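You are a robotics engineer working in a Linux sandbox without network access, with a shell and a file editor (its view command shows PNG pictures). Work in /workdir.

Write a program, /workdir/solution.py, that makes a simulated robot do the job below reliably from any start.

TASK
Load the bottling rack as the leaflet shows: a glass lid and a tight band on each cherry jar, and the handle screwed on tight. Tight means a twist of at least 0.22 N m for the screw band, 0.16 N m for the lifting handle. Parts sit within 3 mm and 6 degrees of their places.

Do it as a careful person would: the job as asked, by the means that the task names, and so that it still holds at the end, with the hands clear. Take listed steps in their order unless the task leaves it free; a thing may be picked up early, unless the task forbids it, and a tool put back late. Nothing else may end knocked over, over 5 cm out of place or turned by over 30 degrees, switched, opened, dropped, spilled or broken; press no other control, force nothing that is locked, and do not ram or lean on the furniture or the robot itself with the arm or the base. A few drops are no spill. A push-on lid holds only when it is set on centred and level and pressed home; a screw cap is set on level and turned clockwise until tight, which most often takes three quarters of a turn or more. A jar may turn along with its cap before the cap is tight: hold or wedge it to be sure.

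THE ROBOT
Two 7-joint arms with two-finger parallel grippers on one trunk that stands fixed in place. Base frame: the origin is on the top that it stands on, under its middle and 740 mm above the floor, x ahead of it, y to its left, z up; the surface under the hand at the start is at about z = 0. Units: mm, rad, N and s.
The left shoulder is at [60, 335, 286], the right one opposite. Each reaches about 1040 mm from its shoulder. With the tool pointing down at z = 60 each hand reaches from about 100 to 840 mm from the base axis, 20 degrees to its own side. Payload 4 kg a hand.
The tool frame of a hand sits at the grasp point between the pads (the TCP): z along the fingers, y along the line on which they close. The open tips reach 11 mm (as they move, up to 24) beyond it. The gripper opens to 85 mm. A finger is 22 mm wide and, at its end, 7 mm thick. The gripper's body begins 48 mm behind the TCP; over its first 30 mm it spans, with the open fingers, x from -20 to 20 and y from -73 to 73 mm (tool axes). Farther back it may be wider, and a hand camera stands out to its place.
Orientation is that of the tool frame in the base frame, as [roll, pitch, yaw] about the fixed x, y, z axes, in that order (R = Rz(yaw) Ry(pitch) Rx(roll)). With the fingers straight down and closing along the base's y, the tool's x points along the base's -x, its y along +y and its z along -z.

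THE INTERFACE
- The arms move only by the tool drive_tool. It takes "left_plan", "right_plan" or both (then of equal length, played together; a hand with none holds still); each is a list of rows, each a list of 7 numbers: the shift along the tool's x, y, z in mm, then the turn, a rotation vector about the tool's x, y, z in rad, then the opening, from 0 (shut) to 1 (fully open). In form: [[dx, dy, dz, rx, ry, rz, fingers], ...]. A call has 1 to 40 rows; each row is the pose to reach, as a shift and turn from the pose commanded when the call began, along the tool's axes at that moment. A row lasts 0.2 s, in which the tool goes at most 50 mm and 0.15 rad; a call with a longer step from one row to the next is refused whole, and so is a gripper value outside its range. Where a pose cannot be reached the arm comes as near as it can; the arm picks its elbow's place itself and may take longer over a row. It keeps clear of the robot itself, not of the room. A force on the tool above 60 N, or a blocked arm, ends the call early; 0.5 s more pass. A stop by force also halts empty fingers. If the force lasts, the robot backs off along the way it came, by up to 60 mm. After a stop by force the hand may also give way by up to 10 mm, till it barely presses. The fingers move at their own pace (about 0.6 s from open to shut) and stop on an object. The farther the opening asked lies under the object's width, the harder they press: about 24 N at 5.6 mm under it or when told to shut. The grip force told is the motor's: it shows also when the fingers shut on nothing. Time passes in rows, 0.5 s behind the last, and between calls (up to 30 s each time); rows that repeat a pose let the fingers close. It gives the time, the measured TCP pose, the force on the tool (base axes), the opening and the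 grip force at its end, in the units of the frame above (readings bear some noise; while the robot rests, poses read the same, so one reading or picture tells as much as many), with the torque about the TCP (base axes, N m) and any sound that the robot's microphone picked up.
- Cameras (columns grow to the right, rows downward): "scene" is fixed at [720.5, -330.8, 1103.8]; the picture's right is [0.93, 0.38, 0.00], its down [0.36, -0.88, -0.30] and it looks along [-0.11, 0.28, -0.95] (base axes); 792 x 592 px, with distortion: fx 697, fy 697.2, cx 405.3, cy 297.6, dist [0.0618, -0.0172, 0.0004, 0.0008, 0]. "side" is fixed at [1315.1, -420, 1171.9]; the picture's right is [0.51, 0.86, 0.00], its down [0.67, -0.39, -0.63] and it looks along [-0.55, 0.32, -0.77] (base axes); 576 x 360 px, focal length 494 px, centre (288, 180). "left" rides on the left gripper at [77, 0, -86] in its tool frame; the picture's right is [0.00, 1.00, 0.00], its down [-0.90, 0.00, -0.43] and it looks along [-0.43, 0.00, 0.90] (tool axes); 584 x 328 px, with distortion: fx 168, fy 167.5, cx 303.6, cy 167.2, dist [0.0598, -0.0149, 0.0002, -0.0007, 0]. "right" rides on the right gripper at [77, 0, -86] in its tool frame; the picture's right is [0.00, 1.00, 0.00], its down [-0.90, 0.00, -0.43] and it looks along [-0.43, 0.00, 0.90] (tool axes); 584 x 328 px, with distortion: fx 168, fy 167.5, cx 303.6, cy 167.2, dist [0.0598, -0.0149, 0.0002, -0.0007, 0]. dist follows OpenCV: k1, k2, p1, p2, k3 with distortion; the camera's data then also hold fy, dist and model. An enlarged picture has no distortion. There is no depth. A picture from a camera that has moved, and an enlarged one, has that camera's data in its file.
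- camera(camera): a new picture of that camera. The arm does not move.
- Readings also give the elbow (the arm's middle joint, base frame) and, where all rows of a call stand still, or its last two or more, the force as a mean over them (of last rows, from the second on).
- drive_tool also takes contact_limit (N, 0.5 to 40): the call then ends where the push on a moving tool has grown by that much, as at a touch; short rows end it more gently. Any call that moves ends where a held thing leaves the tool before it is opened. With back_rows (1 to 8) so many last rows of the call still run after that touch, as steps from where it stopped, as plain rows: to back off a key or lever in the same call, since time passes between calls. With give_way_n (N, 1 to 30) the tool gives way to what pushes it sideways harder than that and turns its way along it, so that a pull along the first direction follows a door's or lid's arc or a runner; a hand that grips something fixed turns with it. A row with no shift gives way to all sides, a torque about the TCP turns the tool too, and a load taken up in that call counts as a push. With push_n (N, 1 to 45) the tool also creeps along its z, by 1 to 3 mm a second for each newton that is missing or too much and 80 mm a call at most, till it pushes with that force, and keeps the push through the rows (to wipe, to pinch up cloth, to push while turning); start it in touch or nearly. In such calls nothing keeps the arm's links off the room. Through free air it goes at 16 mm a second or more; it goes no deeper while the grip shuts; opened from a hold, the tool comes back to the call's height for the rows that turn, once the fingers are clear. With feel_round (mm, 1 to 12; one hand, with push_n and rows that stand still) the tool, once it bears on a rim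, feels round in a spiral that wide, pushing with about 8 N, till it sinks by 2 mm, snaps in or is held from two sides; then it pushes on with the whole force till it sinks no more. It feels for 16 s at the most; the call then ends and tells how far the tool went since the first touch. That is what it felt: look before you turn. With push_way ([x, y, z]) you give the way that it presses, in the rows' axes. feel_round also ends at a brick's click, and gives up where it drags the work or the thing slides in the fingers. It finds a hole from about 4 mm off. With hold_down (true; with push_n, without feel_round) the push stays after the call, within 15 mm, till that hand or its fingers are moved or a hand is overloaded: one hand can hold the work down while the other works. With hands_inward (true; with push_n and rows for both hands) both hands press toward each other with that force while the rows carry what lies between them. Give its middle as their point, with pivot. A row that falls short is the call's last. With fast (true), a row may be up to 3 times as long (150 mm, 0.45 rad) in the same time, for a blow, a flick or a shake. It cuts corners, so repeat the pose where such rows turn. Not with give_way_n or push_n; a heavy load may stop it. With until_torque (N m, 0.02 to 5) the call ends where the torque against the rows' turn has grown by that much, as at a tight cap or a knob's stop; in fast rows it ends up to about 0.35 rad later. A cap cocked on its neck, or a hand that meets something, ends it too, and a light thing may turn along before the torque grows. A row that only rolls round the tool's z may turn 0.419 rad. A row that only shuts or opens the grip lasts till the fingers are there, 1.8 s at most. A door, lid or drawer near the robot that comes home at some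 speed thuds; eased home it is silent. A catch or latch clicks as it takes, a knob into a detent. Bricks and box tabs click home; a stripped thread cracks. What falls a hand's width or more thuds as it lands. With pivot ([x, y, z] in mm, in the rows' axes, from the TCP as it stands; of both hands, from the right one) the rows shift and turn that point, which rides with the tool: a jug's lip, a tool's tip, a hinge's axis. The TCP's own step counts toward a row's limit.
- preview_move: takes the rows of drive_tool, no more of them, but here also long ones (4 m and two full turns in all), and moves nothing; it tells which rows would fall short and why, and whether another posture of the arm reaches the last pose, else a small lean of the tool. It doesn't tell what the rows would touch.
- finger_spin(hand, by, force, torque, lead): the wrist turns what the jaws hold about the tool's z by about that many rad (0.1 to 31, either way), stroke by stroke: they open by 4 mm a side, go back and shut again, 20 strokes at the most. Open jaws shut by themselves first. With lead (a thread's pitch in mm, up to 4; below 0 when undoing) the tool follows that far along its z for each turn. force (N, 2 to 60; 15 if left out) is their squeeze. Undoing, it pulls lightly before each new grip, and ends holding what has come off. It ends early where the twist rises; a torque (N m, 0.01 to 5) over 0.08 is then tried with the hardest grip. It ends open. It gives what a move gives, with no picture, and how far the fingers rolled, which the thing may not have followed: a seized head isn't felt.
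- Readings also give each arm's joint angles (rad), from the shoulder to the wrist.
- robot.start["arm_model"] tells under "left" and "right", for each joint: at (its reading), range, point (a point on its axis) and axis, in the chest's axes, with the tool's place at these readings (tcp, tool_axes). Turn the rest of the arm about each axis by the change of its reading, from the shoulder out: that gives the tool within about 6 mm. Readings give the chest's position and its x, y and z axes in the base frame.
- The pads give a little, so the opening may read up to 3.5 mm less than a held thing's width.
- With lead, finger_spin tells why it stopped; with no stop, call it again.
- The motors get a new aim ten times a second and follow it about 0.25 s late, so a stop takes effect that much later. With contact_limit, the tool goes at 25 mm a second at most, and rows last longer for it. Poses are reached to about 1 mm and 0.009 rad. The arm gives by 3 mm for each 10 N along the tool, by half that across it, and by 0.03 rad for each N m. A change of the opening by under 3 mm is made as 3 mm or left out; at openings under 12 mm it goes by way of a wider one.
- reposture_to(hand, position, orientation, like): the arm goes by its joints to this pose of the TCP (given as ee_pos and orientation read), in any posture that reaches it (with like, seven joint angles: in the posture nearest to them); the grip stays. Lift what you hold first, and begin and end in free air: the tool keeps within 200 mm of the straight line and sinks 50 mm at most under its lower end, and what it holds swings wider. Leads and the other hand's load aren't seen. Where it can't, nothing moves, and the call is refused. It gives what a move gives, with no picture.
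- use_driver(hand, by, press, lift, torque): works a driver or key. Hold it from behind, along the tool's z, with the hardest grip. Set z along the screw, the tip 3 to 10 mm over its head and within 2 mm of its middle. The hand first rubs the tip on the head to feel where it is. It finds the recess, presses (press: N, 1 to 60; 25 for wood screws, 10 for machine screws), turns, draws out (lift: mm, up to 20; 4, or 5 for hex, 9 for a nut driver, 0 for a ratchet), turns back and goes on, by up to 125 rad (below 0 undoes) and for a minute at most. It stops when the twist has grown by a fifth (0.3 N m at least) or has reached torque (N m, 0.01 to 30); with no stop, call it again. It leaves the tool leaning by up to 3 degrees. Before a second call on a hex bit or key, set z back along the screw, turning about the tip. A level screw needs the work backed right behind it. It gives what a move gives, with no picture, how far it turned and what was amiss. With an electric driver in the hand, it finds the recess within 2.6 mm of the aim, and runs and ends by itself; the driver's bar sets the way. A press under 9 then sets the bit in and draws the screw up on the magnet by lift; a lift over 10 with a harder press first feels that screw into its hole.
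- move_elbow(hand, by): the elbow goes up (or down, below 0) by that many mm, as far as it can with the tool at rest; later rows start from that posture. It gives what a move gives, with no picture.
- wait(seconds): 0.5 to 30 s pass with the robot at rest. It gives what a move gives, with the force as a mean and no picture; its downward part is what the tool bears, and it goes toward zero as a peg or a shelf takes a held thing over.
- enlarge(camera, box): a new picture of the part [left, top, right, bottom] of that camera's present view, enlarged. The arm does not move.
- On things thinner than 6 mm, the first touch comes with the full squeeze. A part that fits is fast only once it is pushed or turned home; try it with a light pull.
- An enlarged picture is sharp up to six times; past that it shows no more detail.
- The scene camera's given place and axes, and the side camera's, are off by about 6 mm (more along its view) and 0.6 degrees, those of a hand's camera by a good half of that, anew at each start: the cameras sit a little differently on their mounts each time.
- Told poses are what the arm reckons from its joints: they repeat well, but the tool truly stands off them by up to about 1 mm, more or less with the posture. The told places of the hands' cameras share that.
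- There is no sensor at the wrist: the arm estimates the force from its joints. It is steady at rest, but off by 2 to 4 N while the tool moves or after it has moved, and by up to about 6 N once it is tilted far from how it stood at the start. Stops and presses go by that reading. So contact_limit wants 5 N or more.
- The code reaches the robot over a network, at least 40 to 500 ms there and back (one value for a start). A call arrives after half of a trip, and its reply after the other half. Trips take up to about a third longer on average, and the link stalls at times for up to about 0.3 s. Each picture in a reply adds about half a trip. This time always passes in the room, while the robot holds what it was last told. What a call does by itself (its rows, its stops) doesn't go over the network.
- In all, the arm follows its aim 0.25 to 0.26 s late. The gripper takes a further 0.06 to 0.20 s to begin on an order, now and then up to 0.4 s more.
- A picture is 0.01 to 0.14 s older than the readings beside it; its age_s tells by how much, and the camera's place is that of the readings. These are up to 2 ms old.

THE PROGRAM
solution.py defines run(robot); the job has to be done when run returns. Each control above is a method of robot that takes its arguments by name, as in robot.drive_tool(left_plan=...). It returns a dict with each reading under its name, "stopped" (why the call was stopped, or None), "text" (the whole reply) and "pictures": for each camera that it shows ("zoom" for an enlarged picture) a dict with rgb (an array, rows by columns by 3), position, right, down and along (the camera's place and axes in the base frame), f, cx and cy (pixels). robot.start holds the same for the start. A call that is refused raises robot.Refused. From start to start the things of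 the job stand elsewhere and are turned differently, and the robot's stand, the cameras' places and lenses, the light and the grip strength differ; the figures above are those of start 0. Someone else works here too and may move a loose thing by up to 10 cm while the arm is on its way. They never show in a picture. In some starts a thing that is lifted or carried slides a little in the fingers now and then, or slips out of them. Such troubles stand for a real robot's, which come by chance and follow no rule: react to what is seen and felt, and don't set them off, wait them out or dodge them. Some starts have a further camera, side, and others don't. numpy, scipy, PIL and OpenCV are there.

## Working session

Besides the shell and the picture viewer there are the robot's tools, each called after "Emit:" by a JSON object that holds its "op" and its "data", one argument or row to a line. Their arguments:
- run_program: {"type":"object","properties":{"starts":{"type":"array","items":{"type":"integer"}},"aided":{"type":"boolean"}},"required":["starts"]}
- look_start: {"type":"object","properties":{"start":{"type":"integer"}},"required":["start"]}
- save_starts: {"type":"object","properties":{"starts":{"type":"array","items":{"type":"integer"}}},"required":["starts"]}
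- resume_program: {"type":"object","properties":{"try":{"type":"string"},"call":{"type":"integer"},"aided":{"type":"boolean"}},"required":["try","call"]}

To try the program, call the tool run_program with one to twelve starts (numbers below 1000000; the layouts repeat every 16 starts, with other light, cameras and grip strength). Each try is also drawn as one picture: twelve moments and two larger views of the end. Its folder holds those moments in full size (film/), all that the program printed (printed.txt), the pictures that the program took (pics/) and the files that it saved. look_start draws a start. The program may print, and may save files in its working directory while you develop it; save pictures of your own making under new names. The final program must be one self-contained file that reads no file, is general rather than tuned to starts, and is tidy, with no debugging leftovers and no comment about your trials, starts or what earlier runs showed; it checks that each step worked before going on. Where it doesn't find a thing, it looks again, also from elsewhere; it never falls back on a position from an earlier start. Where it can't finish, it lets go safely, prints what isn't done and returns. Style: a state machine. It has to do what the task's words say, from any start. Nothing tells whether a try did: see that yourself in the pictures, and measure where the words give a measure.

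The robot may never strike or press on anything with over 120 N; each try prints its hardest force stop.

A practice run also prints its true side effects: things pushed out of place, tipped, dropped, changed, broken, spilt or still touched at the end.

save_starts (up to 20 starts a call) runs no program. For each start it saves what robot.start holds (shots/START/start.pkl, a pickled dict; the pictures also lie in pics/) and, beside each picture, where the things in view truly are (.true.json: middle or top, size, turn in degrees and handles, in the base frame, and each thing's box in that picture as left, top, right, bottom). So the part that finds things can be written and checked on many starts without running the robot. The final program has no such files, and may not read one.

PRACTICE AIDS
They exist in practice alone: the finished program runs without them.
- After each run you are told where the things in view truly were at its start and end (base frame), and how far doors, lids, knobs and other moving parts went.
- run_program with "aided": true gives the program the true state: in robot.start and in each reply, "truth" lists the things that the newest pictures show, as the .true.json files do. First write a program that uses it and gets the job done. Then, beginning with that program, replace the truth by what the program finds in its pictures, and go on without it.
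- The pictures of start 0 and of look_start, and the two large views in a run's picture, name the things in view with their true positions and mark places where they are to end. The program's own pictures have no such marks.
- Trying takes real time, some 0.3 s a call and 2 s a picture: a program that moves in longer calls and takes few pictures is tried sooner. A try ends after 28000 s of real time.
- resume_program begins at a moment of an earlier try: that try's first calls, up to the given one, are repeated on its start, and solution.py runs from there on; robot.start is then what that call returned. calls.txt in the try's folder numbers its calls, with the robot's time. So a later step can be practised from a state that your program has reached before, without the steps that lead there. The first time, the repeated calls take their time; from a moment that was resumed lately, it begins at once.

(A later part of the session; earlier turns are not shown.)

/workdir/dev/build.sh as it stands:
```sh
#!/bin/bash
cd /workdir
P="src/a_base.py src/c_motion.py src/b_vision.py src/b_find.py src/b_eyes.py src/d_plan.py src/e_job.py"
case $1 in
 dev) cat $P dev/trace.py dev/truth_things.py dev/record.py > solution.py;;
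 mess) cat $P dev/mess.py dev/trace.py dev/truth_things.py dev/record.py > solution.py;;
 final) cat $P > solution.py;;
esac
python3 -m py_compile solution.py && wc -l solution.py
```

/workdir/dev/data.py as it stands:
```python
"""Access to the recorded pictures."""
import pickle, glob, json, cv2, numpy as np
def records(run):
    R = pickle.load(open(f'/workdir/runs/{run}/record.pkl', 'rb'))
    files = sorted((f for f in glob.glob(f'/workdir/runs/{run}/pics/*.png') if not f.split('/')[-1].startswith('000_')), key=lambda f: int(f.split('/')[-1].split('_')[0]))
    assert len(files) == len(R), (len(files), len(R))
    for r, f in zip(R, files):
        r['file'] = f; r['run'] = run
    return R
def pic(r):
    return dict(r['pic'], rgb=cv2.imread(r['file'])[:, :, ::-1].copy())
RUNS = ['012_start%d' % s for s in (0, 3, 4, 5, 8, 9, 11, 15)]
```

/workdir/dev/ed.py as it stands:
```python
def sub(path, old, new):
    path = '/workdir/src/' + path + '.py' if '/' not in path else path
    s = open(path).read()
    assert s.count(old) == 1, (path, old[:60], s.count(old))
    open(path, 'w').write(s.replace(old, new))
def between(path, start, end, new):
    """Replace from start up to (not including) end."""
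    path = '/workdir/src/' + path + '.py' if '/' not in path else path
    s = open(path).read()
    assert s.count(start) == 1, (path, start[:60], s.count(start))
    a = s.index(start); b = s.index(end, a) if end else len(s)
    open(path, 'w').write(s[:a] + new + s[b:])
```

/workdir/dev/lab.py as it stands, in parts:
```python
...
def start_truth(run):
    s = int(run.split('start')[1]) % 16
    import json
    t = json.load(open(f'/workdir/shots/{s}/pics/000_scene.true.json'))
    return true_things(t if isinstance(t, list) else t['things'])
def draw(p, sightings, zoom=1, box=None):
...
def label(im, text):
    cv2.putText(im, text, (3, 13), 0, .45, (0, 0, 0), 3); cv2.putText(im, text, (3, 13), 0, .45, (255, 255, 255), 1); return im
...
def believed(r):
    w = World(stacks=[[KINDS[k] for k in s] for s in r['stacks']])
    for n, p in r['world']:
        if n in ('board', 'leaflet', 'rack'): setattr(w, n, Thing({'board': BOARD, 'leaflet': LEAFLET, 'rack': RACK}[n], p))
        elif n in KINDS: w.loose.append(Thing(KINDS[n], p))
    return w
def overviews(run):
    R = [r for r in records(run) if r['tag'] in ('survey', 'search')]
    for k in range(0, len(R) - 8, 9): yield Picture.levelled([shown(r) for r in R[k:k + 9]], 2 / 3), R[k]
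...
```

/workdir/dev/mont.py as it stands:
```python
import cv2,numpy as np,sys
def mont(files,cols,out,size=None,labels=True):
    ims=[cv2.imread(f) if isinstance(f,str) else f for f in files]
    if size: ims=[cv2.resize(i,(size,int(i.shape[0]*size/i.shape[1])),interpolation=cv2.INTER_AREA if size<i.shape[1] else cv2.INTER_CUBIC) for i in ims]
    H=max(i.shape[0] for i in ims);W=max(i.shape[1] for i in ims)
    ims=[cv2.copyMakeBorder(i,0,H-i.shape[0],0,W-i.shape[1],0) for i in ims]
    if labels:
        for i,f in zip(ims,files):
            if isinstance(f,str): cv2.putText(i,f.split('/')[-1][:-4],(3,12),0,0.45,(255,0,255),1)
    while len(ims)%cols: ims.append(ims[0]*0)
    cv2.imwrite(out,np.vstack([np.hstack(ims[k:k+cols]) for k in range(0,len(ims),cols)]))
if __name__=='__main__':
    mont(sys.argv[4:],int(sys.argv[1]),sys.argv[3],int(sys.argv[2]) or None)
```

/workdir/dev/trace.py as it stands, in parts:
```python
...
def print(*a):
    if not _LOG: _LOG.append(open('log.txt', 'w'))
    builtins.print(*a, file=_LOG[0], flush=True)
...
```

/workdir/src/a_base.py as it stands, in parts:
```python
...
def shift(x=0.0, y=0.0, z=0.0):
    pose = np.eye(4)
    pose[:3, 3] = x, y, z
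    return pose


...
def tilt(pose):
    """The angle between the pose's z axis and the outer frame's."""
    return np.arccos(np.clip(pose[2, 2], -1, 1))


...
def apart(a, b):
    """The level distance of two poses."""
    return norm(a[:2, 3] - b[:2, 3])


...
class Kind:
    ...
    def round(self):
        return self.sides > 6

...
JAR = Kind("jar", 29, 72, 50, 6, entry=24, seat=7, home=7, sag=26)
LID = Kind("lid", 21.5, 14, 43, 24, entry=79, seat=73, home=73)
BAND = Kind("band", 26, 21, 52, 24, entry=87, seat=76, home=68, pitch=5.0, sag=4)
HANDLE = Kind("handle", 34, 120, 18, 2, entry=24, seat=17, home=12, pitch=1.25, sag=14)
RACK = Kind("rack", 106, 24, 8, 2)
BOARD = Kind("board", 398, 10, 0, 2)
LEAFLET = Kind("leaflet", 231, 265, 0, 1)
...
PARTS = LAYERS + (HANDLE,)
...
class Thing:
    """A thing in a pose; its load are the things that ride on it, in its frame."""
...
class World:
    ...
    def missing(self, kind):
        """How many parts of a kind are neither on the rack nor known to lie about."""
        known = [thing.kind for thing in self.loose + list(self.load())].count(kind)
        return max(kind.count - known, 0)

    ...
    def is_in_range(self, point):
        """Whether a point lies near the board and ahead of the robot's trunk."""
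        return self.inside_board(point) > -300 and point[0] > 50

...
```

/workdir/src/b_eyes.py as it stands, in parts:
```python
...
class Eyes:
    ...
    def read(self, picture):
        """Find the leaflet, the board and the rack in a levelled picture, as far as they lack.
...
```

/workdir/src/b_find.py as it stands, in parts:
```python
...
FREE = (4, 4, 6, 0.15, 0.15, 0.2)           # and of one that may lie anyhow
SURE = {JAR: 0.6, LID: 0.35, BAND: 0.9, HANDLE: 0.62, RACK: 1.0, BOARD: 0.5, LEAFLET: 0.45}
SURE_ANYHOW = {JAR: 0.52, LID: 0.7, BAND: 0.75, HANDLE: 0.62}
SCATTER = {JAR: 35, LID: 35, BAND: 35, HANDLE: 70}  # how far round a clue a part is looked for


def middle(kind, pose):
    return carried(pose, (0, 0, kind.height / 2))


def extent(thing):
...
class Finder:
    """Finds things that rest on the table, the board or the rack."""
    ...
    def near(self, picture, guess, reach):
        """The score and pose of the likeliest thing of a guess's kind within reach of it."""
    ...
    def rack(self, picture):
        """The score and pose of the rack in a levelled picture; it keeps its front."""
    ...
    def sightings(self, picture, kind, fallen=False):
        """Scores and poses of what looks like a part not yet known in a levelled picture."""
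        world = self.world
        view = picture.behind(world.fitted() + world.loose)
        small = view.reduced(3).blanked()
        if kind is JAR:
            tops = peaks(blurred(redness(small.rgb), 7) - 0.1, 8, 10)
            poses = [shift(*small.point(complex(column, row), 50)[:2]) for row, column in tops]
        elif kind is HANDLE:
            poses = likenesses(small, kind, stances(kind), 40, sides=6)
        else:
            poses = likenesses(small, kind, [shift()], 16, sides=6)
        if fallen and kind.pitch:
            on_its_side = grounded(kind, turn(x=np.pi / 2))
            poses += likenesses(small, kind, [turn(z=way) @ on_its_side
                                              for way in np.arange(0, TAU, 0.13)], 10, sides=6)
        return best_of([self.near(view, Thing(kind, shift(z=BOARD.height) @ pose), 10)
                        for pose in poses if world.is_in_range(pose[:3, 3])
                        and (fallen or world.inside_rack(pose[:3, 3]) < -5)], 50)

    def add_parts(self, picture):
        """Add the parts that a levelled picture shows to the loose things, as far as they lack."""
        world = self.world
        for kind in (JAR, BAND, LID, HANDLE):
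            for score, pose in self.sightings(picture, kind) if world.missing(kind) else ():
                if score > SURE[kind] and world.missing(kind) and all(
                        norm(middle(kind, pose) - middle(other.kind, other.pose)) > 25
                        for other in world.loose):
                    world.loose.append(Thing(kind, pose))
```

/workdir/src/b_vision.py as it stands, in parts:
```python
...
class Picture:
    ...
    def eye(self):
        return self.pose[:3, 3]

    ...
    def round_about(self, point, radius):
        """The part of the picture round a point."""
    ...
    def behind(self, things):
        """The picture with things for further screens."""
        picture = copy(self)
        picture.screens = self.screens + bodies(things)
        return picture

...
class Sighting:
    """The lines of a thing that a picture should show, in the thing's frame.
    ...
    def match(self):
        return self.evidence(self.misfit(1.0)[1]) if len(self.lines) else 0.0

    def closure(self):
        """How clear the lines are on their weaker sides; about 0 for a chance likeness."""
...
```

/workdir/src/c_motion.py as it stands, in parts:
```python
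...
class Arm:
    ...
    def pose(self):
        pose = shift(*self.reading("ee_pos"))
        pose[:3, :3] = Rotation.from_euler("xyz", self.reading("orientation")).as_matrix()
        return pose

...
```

Emit:
{"op": "run_program", "data": {
  "starts": [53,54,55,51,57,63],
  "aided": true
}}

```text
start 53: the program ran to its end; ended at 899 s after 442 calls; force stops 0; side effects: none; picture: runs/022_start53/film.png
truly, at the start (base frame, mm): bottling rack middle [394.0, -42.0, 22.0], turned -78.0 degrees; cherry jar middle [137.0, 104.0, 46.0], turned 117.0 degrees; glass seal lid middle [325.0, 117.0, 17.0], turned -32.0 degrees; cherry jar middle [243.0, 70.0, 46.0], turned -103.0 degrees; glass seal lid middle [492.0, -211.0, 7.0], turned 93.0 degrees; cherry jar middle [130.0, -84.0, 46.0], turned 0.0 degrees; glass seal lid middle [663.0, 94.0, 17.0], turned -136.0 degrees; cherry jar middle [240.0, -84.0, 46.0], turned 0.0 degrees; glass seal lid middle [665.0, -5.0, 17.0], turned -51.0 degrees; screw band middle [668.0, -119.0, 21.0], turned 0.0 degrees; screw band middle [789.0, 50.0, 21.0], turned -11.0 degrees; screw band middle [756.0, -24.0, 21.0], turned 0.0 degrees; screw band middle [831.0, -117.0, 11.0], turned 85.0 degrees; lifting handle middle [580.0, 71.0, 70.0], turned 0.0 degrees; bottling board middle [430.0, -24.0, 11.0], turned 0.0 degrees
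truly, at the end (base frame, mm): bottling rack middle [394.0, -41.0, 22.0], turned -78.0 degrees; cherry jar middle [342.0, -9.0, 53.0], turned 103.0 degrees; glass seal lid middle [444.0, -74.0, 90.0], turned -18.0 degrees; cherry jar middle [361.0, -93.0, 53.0], turned -78.0 degrees; glass seal lid middle [342.0, -9.0, 90.0], turned 75.0 degrees; cherry jar middle [445.0, -74.0, 53.0], turned 44.0 degrees; glass seal lid middle [426.0, 9.0, 90.0], turned -145.0 degrees; cherry jar middle [426.0, 10.0, 53.0], turned -19.0 degrees; glass seal lid middle [361.0, -92.0, 90.0], turned -40.0 degrees; screw band middle [342.0, -9.0, 88.0], turned -178.0 degrees; screw band middle [426.0, 10.0, 88.0], turned 170.0 degrees; screw band middle [361.0, -93.0, 88.0], turned 178.0 degrees; screw band middle [445.0, -74.0, 88.0], turned -103.0 degrees; lifting handle middle [394.0, -41.0, 82.0], turned -78.0 degrees
The rack is loaded.

start 54: the program ran to its end; ended at 870 s after 443 calls; force stops 0; side effects: none; picture: runs/022_start54/film.png
truly, at the start (base frame, mm): bottling rack middle [430.0, -44.0, 22.0], turned 0.0 degrees; cherry jar middle [136.0, 69.0, 46.0], turned 167.0 degrees; glass seal lid middle [601.0, -37.0, 17.0], turned -56.0 degrees; cherry jar middle [331.0, 108.0, 46.0], turned 159.0 degrees; glass seal lid middle [580.0, -119.0, 17.0], turned 0.0 degrees; cherry jar middle [130.0, -84.0, 46.0], turned 0.0 degrees; glass seal lid middle [668.0, 71.0, 17.0], turned 0.0 degrees; cherry jar middle [240.0, -84.0, 46.0], turned 0.0 degrees; glass seal lid middle [668.0, -24.0, 17.0], turned 0.0 degrees; screw band middle [668.0, -119.0, 21.0], turned 0.0 degrees; screw band middle [778.0, 74.0, 21.0], turned 21.0 degrees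; screw band middle [781.0, -26.0, 21.0], turned 168.0 degrees; screw band middle [818.0, -148.0, 16.0], turned 100.0 degrees; lifting handle middle [580.0, 71.0, 70.0], turned 0.0 degrees; bottling board middle [430.0, -24.0, 11.0], turned 0.0 degrees
truly, at the end (base frame, mm): bottling rack middle [430.0, -44.0, 22.0], turned 0.0 degrees; cherry jar middle [387.0, -86.0, 53.0], turned -179.0 degrees; glass seal lid middle [387.0, -86.0, 90.0], turned -42.0 degrees; cherry jar middle [473.0, -87.0, 53.0], turned -180.0 degrees; glass seal lid middle [387.0, -1.0, 90.0], turned 17.0 degrees; cherry jar middle [387.0, -1.0, 53.0], turned -1.0 degrees; glass seal lid middle [473.0, 0.0, 90.0], turned 3.0 degrees; cherry jar middle [473.0, 0.0, 53.0], turned 1.0 degrees; glass seal lid middle [473.0, -87.0, 90.0], turned -4.0 degrees; screw band middle [387.0, -1.0, 88.0], turned 173.0 degrees; screw band middle [473.0, -87.0, 88.0], turned 177.0 degrees; screw band middle [387.0, -86.0, 88.0], turned -29.0 degrees; screw band middle [473.0, 0.0, 88.0], turned -95.0 degrees; lifting handle middle [430.0, -44.0, 82.0], turned 0.0 degrees
The rack is loaded.

start 55: the program ran to its end; ended at 848 s after 507 calls; force stops 0; side effects: none; picture: runs/022_start55/film.png
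truly, at the start (base frame, mm): bottling rack middle [416.0, 31.0, 22.0], turned -87.0 degrees; cherry jar middle [177.0, 153.0, 40.0], turned 157.0 degrees; glass seal lid middle [555.0, -45.0, 17.0], turned 109.0 degrees; cherry jar middle [271.0, 56.0, 46.0], turned 68.0 degrees; glass seal lid middle [490.0, -186.0, 9.0], turned -141.0 degrees; cherry jar middle [130.0, -84.0, 46.0], turned 0.0 degrees; glass seal lid middle [678.0, 32.0, 17.0], turned -177.0 degrees; cherry jar middle [240.0, -84.0, 46.0], turned 0.0 degrees; glass seal lid middle [668.0, -24.0, 17.0], turned 0.0 degrees; screw band middle [668.0, -119.0, 21.0], turned 0.0 degrees; screw band middle [782.0, 76.0, 21.0], turned 155.0 degrees; screw band middle [755.0, -44.0, 21.0], turned -176.0 degrees; screw band middle [855.0, -129.0, 11.0], turned 113.0 degrees; lifting handle middle [580.0, 71.0, 70.0], turned 0.0 degrees; bottling board middle [430.0, -24.0, 11.0], turned 0.0 degrees; bottling rack leaflet middle [805.0, 243.0, 133.0], turned -2.0 degrees
truly, at the end (base frame, mm): bottling rack middle [416.0, 31.0, 22.0], turned -87.0 degrees; cherry jar middle [457.0, 76.0, 53.0], turned 153.0 degrees; glass seal lid middle [371.0, 72.0, 90.0], turned 110.0 degrees; cherry jar middle [460.0, -10.0, 53.0], turned 92.0 degrees; glass seal lid middle [457.0, 77.0, 90.0], turned -126.0 degrees; cherry jar middle [375.0, -13.0, 53.0], turned -28.0 degrees; glass seal lid middle [375.0, -14.0, 90.0], turned 167.0 degrees; cherry jar middle [371.0, 72.0, 53.0], turned -28.0 degrees; glass seal lid middle [460.0, -10.0, 90.0], turned -17.0 degrees; screw band middle [371.0, 72.0, 88.0], turned 162.0 degrees; screw band middle [457.0, 76.0, 88.0], turned -17.0 degrees; screw band middle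 [375.0, -13.0, 88.0], turned -21.0 degrees; screw band middle [460.0, -10.0, 88.0], turned -56.0 degrees; lifting handle middle [416.0, 31.0, 82.0], turned -88.0 degrees
The rack is loaded.

start 51: the program ran to its end; ended at 1150 s after 530 calls; force stops 0; side effects: none; picture: runs/022_start51/film.png
truly, at the start (base frame, mm): bottling rack middle [401.0, -10.0, 22.0], turned -123.0 degrees; cherry jar middle [189.0, 118.0, 46.0], turned 70.0 degrees; glass seal lid middle [563.0, 126.0, 15.0], turned -173.0 degrees; cherry jar middle [240.0, 36.0, 46.0], turned 0.0 degrees; glass seal lid middle [571.0, -68.0, 17.0], turned 171.0 degrees; cherry jar middle [130.0, -84.0, 46.0], turned 0.0 degrees; glass seal lid middle [668.0, 71.0, 17.0], turned 0.0 degrees; cherry jar middle [240.0, -84.0, 46.0], turned 0.0 degrees; glass seal lid middle [668.0, -24.0, 17.0], turned 0.0 degrees; screw band middle [668.0, -119.0, 21.0], turned 0.0 degrees; screw band middle [737.0, 94.0, 21.0], turned 155.0 degrees; screw band middle [777.0, -1.0, 21.0], turned 71.0 degrees; screw band middle [826.0, -148.0, 15.0], turned 119.0 degrees; lifting handle middle [580.0, 71.0, 70.0], turned 0.0 degrees; bottling board middle [430.0, -24.0, 11.0], turned 0.0 degrees
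truly, at the end (base frame, mm): bottling rack middle [401.0, -10.0, 22.0], turned -123.0 degrees; cherry jar middle [341.0, -23.0, 53.0], turned 58.0 degrees; glass seal lid middle [414.0, -69.0, 90.0], turned -143.0 degrees; cherry jar middle [413.0, -69.0, 53.0], turned -2.0 degrees; glass seal lid middle [341.0, -23.0, 90.0], turned 161.0 degrees; cherry jar middle [388.0, 50.0, 53.0], turned -1.0 degrees; glass seal lid middle [459.0, 3.0, 90.0], turned 13.0 degrees; cherry jar middle [459.0, 3.0, 53.0], turned -3.0 degrees; glass seal lid middle [387.0, 49.0, 90.0], turned -12.0 degrees; screw band middle [341.0, -23.0, 88.0], turned 178.0 degrees; screw band middle [388.0, 50.0, 88.0], turned -23.0 degrees; screw band middle [413.0, -69.0, 88.0], turned -103.0 degrees; screw band middle [459.0, 3.0, 88.0], turned -83.0 degrees; lifting handle middle [401.0, -10.0, 82.0], turned 57.0 degrees
The rack is loaded.

start 57: the program ran to its end; ended at 782 s after 458 calls; force stops 0; side effects: none; picture: runs/022_start57/film.png
truly, at the start (base frame, mm): bottling rack middle [430.0, -44.0, 22.0], turned 0.0 degrees; cherry jar middle [130.0, 36.0, 46.0], turned 0.0 degrees; glass seal lid middle [458.0, 89.0, 17.0], turned -154.0 degrees; cherry jar middle [209.0, 135.0, 43.0], turned -148.0 degrees; glass seal lid middle [580.0, -119.0, 17.0], turned 0.0 degrees; cherry jar middle [130.0, -84.0, 46.0], turned 0.0 degrees; glass seal lid middle [684.0, 113.0, 17.0], turned -20.0 degrees; cherry jar middle [240.0, -84.0, 46.0], turned 0.0 degrees; glass seal lid middle [677.0, -35.0, 17.0], turned 160.0 degrees; screw band middle [668.0, -119.0, 21.0], turned 0.0 degrees; screw band middle [756.0, 71.0, 21.0], turned 0.0 degrees;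 screw band middle [772.0, -25.0, 21.0], turned -103.0 degrees; screw band middle [829.0, -117.0, 11.0], turned 0.0 degrees; lifting handle middle [580.0, 71.0, 70.0], turned 0.0 degrees; bottling board middle [430.0, -24.0, 11.0], turned 0.0 degrees
truly, at the end (base frame, mm): bottling rack middle [430.0, -44.0, 22.0], turned 0.0 degrees; cherry jar middle [387.0, -1.0, 53.0], turned 0.0 degrees; glass seal lid middle [387.0, -88.0, 90.0], turned -155.0 degrees; cherry jar middle [387.0, -87.0, 53.0], turned -121.0 degrees; glass seal lid middle [387.0, -1.0, 90.0], turned 20.0 degrees; cherry jar middle [473.0, -87.0, 53.0], turned 1.0 degrees; glass seal lid middle [473.0, -2.0, 90.0], turned -22.0 degrees; cherry jar middle [473.0, -1.0, 53.0], turned 0.0 degrees; glass seal lid middle [474.0, -87.0, 90.0], turned 142.0 degrees; screw band middle [387.0, -1.0, 88.0], turned 174.0 degrees; screw band middle [473.0, -87.0, 88.0], turned 179.0 degrees; screw band middle [387.0, -87.0, 88.0], turned 73.0 degrees; screw band middle [473.0, -1.0, 88.0], turned 179.0 degrees; lifting handle middle [430.0, -44.0, 82.0], turned 0.0 degrees
The rack is loaded.

start 63: the program ran to its end; ended at 886 s after 467 calls; force stops 0; side effects: none; picture: runs/022_start63/film.png
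truly, at the start (base frame, mm): bottling rack middle [419.0, 138.0, 18.0], turned 10.0 degrees; cherry jar middle [111.0, 119.0, 46.0], turned 127.0 degrees; glass seal lid middle [562.0, -6.0, 17.0], turned -133.0 degrees; cherry jar middle [455.0, -33.0, 46.0], turned 108.0 degrees; glass seal lid middle [471.0, -148.0, 17.0], turned 138.0 degrees; cherry jar middle [130.0, -84.0, 46.0], turned 0.0 degrees; glass seal lid middle [668.0, 71.0, 17.0], turned 0.0 degrees; cherry jar middle [240.0, -84.0, 46.0], turned 0.0 degrees; glass seal lid middle [668.0, -24.0, 17.0], turned 0.0 degrees; screw band middle [668.0, -119.0, 21.0], turned 0.0 degrees; screw band middle [788.0, 111.0, 18.0], turned 79.0 degrees; screw band middle [810.0, 1.0, 18.0], turned -61.0 degrees; screw band middle [824.0, -114.0, 16.0], turned -146.0 degrees; lifting handle middle [580.0, 71.0, 70.0], turned 0.0 degrees; bottling board middle [430.0, -24.0, 11.0], turned 0.0 degrees
truly, at the end (base frame, mm): bottling rack middle [228.0, 29.0, 22.0], turned 10.0 degrees; cherry jar middle [278.0, -6.0, 53.0], turned 131.0 degrees; glass seal lid middle [194.0, -21.0, 90.0], turned -138.0 degrees; cherry jar middle [178.0, 64.0, 53.0], turned 131.0 degrees; glass seal lid middle [178.0, 64.0, 90.0], turned 157.0 degrees; cherry jar middle [193.0, -21.0, 53.0], turned 12.0 degrees; glass seal lid middle [278.0, -6.0, 90.0], turned 2.0 degrees; cherry jar middle [263.0, 79.0, 53.0], turned 9.0 degrees; glass seal lid middle [262.0, 79.0, 90.0], turned -21.0 degrees; screw band middle [178.0, 64.0, 88.0], turned -172.0 degrees; screw band middle [193.0, -21.0, 88.0], turned -123.0 degrees; screw band middle [263.0, 79.0, 88.0], turned 119.0 degrees; screw band middle [278.0, -6.0, 88.0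], turned 7.0 degrees; lifting handle middle [228.0, 29.0, 82.0], turned 10.0 degrees
The rack is loaded.
```

```bash
cd /workdir; python3 dev/sum.py 022 12
```

```text
== start51 [1139  moves 17 staged 4 examined 4 | The rack is loaded.
  3 ~ search #9 stacks [0, 0, 0, 0, 0] loose j j j j b b b13 b l l l l33 rack [399.6 2.3 9.7] 57 board [428.3 -11.7]
  6 ~ examine #22 handle at [449 380 60.]: ['0.36'] err [-190.8 357.2 -2.8] tilt 99/0 yaw 69.6 missing 1
  7 ~ examine #24 handle at [506 362 60.]: ['0.43'] err [-124.4 333.5 21.4] tilt 102/0 yaw -3.7 missing 1
  8 ~ examine #26 handle at [504 339 60.]: ['0.43'] err [-83.8 319.6 10.5] tilt 98/0 yaw -86.9 missing 1
  9 ~ search #28 stacks [0, 0, 0, 0, 0] loose j j j j b b b13 b l l l l34 rack [400.9 -10 10 ] 57 board [429.8 -24.1]
  10 ~ search #37 stacks [0, 0, 0, 0, 0] loose j j j j b b b13 b l l l l34 rack [400.9 -10 10 ] 57 board [429.8 -24.1]
  11 ~ search #46 stacks [0, 0, 0, 0, 0] loose j j j j b b b13 b l l l l34 rack [400.9 -10 10 ] 57 board [429.8 -24.1]
  12 ~ search #55 stacks [0, 0, 0, 0, 0] loose j j j j b b b13 b l l l l34 rack [400.9 -10 10 ] 57 board [429.8 -24.1]
  13 ~ examine #64 handle at [580 72 70.]: ['1.08'] err [0.2 0.1 -0.6] tilt 0/0 yaw -0.5 missing 0
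  22 ~ held #68 0.63 slid [-0.2 0.3 -6.7] 0 err [-0.5 0.2 0.9] tilt 0/0 yaw 0.0
== start53 [890 + moves 16 staged 3 examined 0 | The rack is loaded.
  214 ~ look #96 band 1.23 moved 1.4 tilt 0 err [-1.8 0.8 -2.6] tilt 0/0 yaw 0.0
== start54 [865 + moves 16 staged 3 examined 1 | The rack is loaded.
  5 ~ examine #13 handle at [572 61 70.]: ['0.96'] err [-0 0.6 -0.9] tilt 0/0 yaw 0.3 missing 0
== start55 [840 + moves 19 staged 5 examined 1 | The rack is loaded.
  138 grasp: the lid is not where it was
  142 ~ examine #81 lid at [686 24 17.]: ['0.98'] err [0 -0.4 -0.3] tilt 0/0 yaw 0.0 missing 0
== start57 [778 + moves 17 staged 3 examined 1 | The rack is loaded.
  46 grasp: the jar is not where it was
  50 ~ examine #42 jar at [255 196 36.]: ['1.19'] err [0.7 0.4 0.7] tilt 0/0 yaw 0.2 missing 0
== start63 [878 + moves 17 staged 4 examined 0 | The rack is loaded.
  209 ~ look #98 band 1.54 moved 2.6 tilt 13 err [-0.7 -0.2 -2.7] tilt 13/12 yaw 0.0
  211 ~ look #99 band 1.75 moved 0.6 tilt 14 err [-1 -0 -2.6] tilt 14/12 yaw 0.0
```

```bash
cd /workdir; cat > dev/g1.py <<'E'
exec(open('/workdir/dev/lab.py').read())
ims=[]
for run in ['022_start51','020_start35','020_start46','018_start24']:
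    R=records(run); print(open(f'runs/{run}/log.txt').readline()[:110])
    p,r=next(overviews(run))
    w=believed(R[9]); w.loose=[t for t in w.loose if t.kind is not HANDLE]
    F=Finder(w); p=p.behind([w.leaflet])
    S=F.sightings(p,HANDLE)[:3]
    T=[t for t in start_truth(run) if t.kind is HANDLE][0]
    off=(w.rack.pose-[t for t in start_truth(run) if t.kind is RACK][0].pose)[:2,3]
    S=S[:2]+[F.near(p,Thing(HANDLE,shift(*off)@T.pose),8)]
    print(p.eye.round(),[(round(float(s),2),q[:3,3].round().tolist(),round(np.degrees(tilt(q)))) for s,q in S])
    for s,q in S:
        pp=p.round_about(middle(HANDLE,q),75)
        g=Sighting(pp,Thing(HANDLE,q))
        ims.append(label(cv2.resize(draw(pp,[g],2),(300,300)),'%s %.2f+%.2f'%(run[-2:],g.match(),g.closure())))
cv2.imwrite('/tmp/m.png',np.vstack([np.hstack(ims[i:i+3]) for i in range(0,len(ims),3)]))
E
OMP_NUM_THREADS=1 python3 dev/g1.py
```

```text
    ~ survey #0 stacks [0, 0, 0, 0, 0] loose j j j j b b b13 b l l l l33 rack [399.6   2.3   9.7] 57 board [42
[ 513. -357. 1138.] [(0.46, [659.0, -295.0, -0.0], 0), (0.41, [211.0, -184.0, 0.0], 0), (1.28, [579.0, 82.0, 10.0], 0)]
    ~ survey #0 stacks [0, 0, 0, 0, 0] loose j j j j b b b15 b l l l h rack [394.2   0.3   8.7] 57 board [423.
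[ 788. -286. 1122.] [(1.13, [574.0, 79.0, 10.0], 0), (0.49, [681.0, -289.0, -0.0], 0), (1.13, [574.0, 79.0, 10.0], 0)]
    ~ survey #0 stacks [0, 0, 0, 0, 0] loose j j j j b b b b l l28 l h rack [373.6  25.4   9.5] 86 board [417.
[ 542.  -25. 1174.] [(0.79, [569.0, 82.0, 10.0], 0), (0.43, [207.0, -151.0, 10.0], 0), (0.82, [569.0, 82.0, 10.0], 0)]
    ~ survey stacks [0, 0, 0, 0, 0] loose j j j j b b16 b b l l l l rack [300.7 221.5  10.1] 90 board [320.6 2
[ 338.  -46. 1137.] [(0.6, [415.0, 71.0, 10.0], 0), (0.46, [184.0, 418.0, 10.0], 0), (0.67, [416.0, 71.0, 10.0], 0)]
```

View /tmp/m.png

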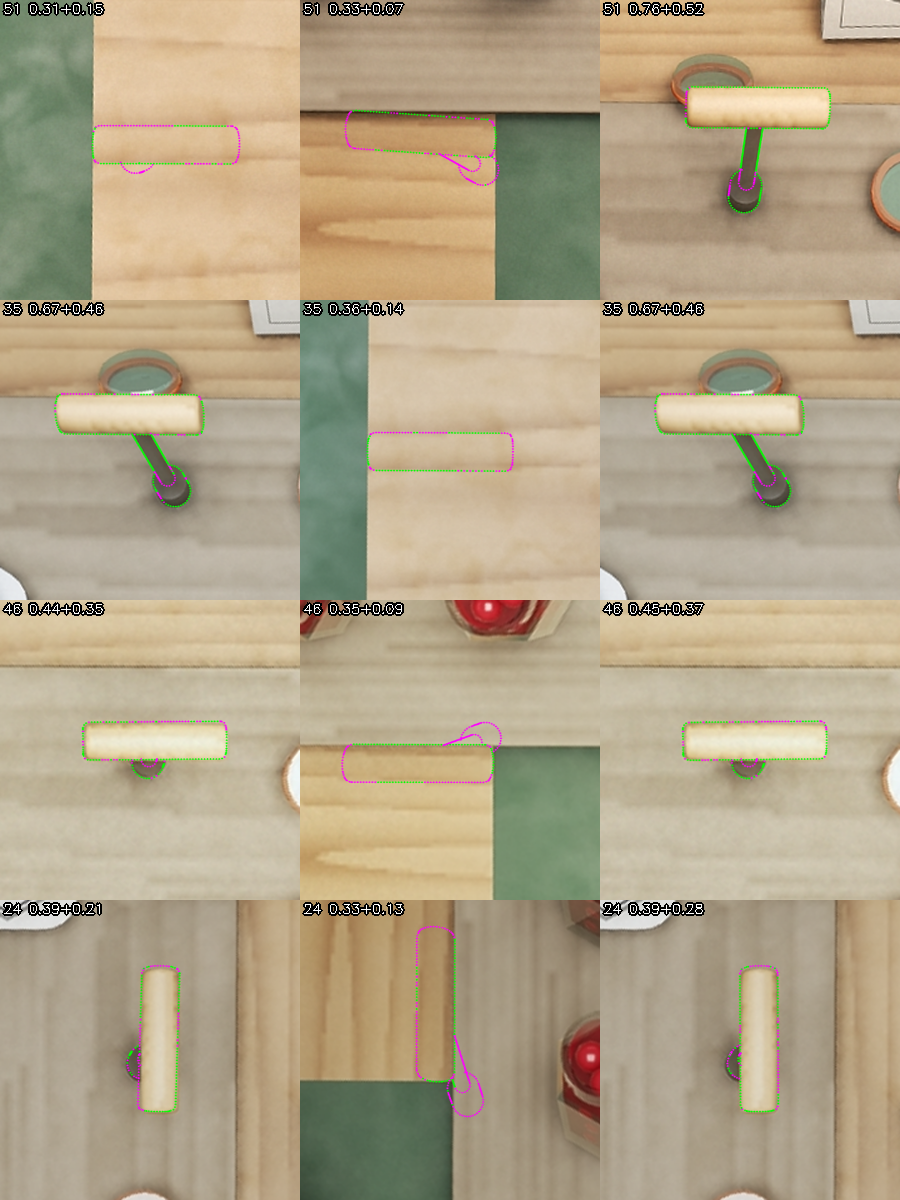

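```bash
cd /workdir; python3 - <<'E'
exec(open('dev/ed.py').read())
sub('b_find', "        for kind in (JAR, BAND, LID, HANDLE):\n", "        for kind in (JAR, HANDLE, BAND, LID):\n")
E
cat > dev/g3.py <<'E'
"""First survey on recorded overviews."""
exec(open('/workdir/dev/lab.py').read())
import glob
runs=sorted(d.split('/')[-1] for d in glob.glob('/workdir/runs/0*') if int(d.split('/')[-1][:3])>=int(sys.argv[3] if sys.argv[3:] else 18))[int(sys.argv[1])::int(sys.argv[2])]
for run in runs:
    R=records(run); p,r=next(overviews(run)); w=believed(R[9]); w.loose=[]
    if not w.rack: print(run,'no rack'); continue
    T=start_truth(run); off=(w.rack.pose-[t for t in T if t.kind is RACK][0].pose)[:2,3]
    F=Finder(w); p=p.behind([w.leaflet] if w.leaflet else []); log={}; s0=F.sightings
    def sightings(pic,kind,**k): log[kind]=s0(pic,kind,**k); return log[kind]
    F.sightings=sightings; F.add_parts(p); out=''
    for kind in PARTS:
        tr=[t for t in T if t.kind is kind]; d=lambda q,t: norm((middle(kind,q)-middle(kind,t.pose))[:2]-off)
        good=[max([s for s,q in log[kind] if d(q,t)<14]+[0]) for t in tr]; bad=max([s for s,q in log[kind] if min(d(q,t) for t in tr)>25]+[0])
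        out+=' %s %.2f/%.2f%s'%(kind.name[0],min(good),bad,'!' if min(good)<SURE[kind] or bad>min(good) else ' ')
    print(run[1:3],run[9:].ljust(3),out,len(w.loose),flush=True)
E
(OMP_NUM_THREADS=1 python3 dev/g3.py 0 2 > /tmp/a.txt 2>&1 &  OMP_NUM_THREADS=1 python3 dev/g3.py 1 2 > /tmp/b.txt 2>&1; wait); sort /tmp/a.txt /tmp/b.txt
```

```text
18 16   j 1.06/0.00  l 0.66/0.17  b 1.09/0.54  h 1.17/0.42  13
18 17   j 1.02/0.00  l 0.58/0.12  b 1.11/0.43  h 0.74/0.42  13
18 18   j 0.72/0.00  l 0.74/0.15  b 1.43/0.51  h 1.14/0.46  13
18 21   j 1.03/0.00  l 0.62/0.14  b 1.56/0.56  h 1.19/0.54  13
18 22   j 1.03/0.00  l 0.57/0.17  b 1.72/0.59  h 1.27/0.62  13
18 23   j 1.08/0.00  l 0.49/0.14  b 1.73/0.54  h 1.10/0.48  13
18 24   j 1.16/0.00  l 0.43/0.15  b 1.41/0.60  h 0.60/0.46! 12
18 29   j 0.98/0.00  l 0.36/0.17  b 1.24/0.48  h 0.81/0.51  13
18 3    j 1.06/0.00  l 0.52/0.10  b 1.44/0.44  h 0.85/0.49  13
18 4    j 1.16/0.00  l 0.57/0.14  b 1.68/0.55  h 1.03/0.43  13
19 33   j 1.02/0.00  l 0.65/0.14  b 1.14/0.45  h 1.07/0.45  13
19 44   j 1.17/0.00  l 0.60/0.13  b 1.29/0.59  h 0.80/0.56  13
20 32   j 0.90/0.00  l 0.74/0.12  b 1.29/0.48  h 1.23/0.35  13
20 34   j 0.81/0.00  l 0.61/0.18  b 1.66/0.66  h 1.04/0.49  13
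20 35   j 1.08/0.00  l 0.00/0.16! b 1.47/0.49  h 1.13/0.49  12
20 37   j 1.17/0.00  l 0.59/0.14  b 1.33/0.56  h 0.67/0.52  13
20 41   j 0.72/0.00  l 0.64/0.13  b 1.60/0.49  h 0.97/0.49  13
20 43   j 0.75/0.00  l 0.90/0.11  b 1.26/0.60  h 1.29/0.46  13
20 46   j 1.13/0.00  l 0.34/0.12! b 1.48/0.44  h 0.79/0.43  12
20 47   j 1.07/0.00  l 0.74/0.17  b 1.42/0.56  h 1.02/0.49  13
21 48   j 1.15/0.00  l 0.75/0.15  b 1.67/0.58  h 1.19/0.54  13
21 50   j 0.76/0.00  l 0.63/0.17  b 1.63/0.60  h 1.27/0.46  13
21 52   j 1.18/0.00  l 0.73/0.15  b 1.58/0.62  h 1.32/0.48  13
21 53   j 1.03/0.00  l 0.67/0.17  b 1.31/0.59  h 1.08/0.44  13
21 54   j 0.98/0.00  l 0.41/0.11  b 1.09/0.42  h 0.54/0.39! 12
21 55   j 0.90/0.00  l 0.77/0.17  b 1.64/0.45  h 0.92/0.38  13
21 56   j 0.98/0.00  l 0.76/0.12  b 1.33/0.55  h 1.28/0.37  13
21 61   j 0.97/0.00  l 0.80/0.17  b 1.61/0.48  h 1.27/0.55  13
22 51   j 1.11/0.00  l 0.71/0.17  b 1.65/0.62  h 1.28/0.46  13
22 53   j 1.00/0.00  l 0.70/0.16  b 1.31/0.59  h 1.08/0.44  13
22 54   j 0.97/0.00  l 0.42/0.12  b 1.10/0.42  h 0.54/0.38! 12
22 55   j 0.90/0.00  l 0.75/0.17  b 1.64/0.45  h 0.92/0.38  13
22 57   j 0.95/0.00  l 0.65/0.14  b 1.70/0.60  h 1.12/0.43  13
22 63   j 1.07/0.00  l 0.63/0.16  b 1.37/0.60  h 1.24/0.33  13
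```

```bash
cd /workdir; python3 - <<'E'
exec(open('dev/ed.py').read())
sub('b_find', '''SURE = {JAR: 0.6, LID: 0.35, BAND: 0.9, HANDLE: 0.62, RACK: 1.0, BOARD: 0.5, LEAFLET: 0.45}
SURE_ANYHOW = {JAR: 0.52, LID: 0.7, BAND: 0.75, HANDLE: 0.62}
SCATTER = {JAR: 35, LID: 35, BAND: 35, HANDLE: 70}  # how far round a clue a part is looked for
''', '''SCATTER = {JAR: 35, LID: 35, BAND: 35, HANDLE: 70}  # how far round a clue a part is looked for

# The least scores of a thing: where it is expected, anywhere on the table, and in any attitude.
SURE = {JAR: 0.6, LID: 0.35, BAND: 0.9, HANDLE: 0.62, RACK: 1.0, BOARD: 0.5, LEAFLET: 0.45}
SURE_ANYWHERE = {**SURE, HANDLE: 0.75}
SURE_ANYHOW = {JAR: 0.52, LID: 0.7, BAND: 0.75, HANDLE: 0.62}
''')
sub('b_find', "                if score > SURE[kind] and world.missing(kind) and all(", "                if score > SURE_ANYWHERE[kind] and world.missing(kind) and all(")
sub('b_find', '''                        for pose in poses if world.is_in_range(pose[:3, 3])
''', '''                        for pose in poses if world.is_in_range(pose[:3, 3])
                        and apart(pose, picture.pose) < 1.4 * picture.eye[2]
''')
E
dev/build.sh dev
```

```text
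2623 solution.py
```

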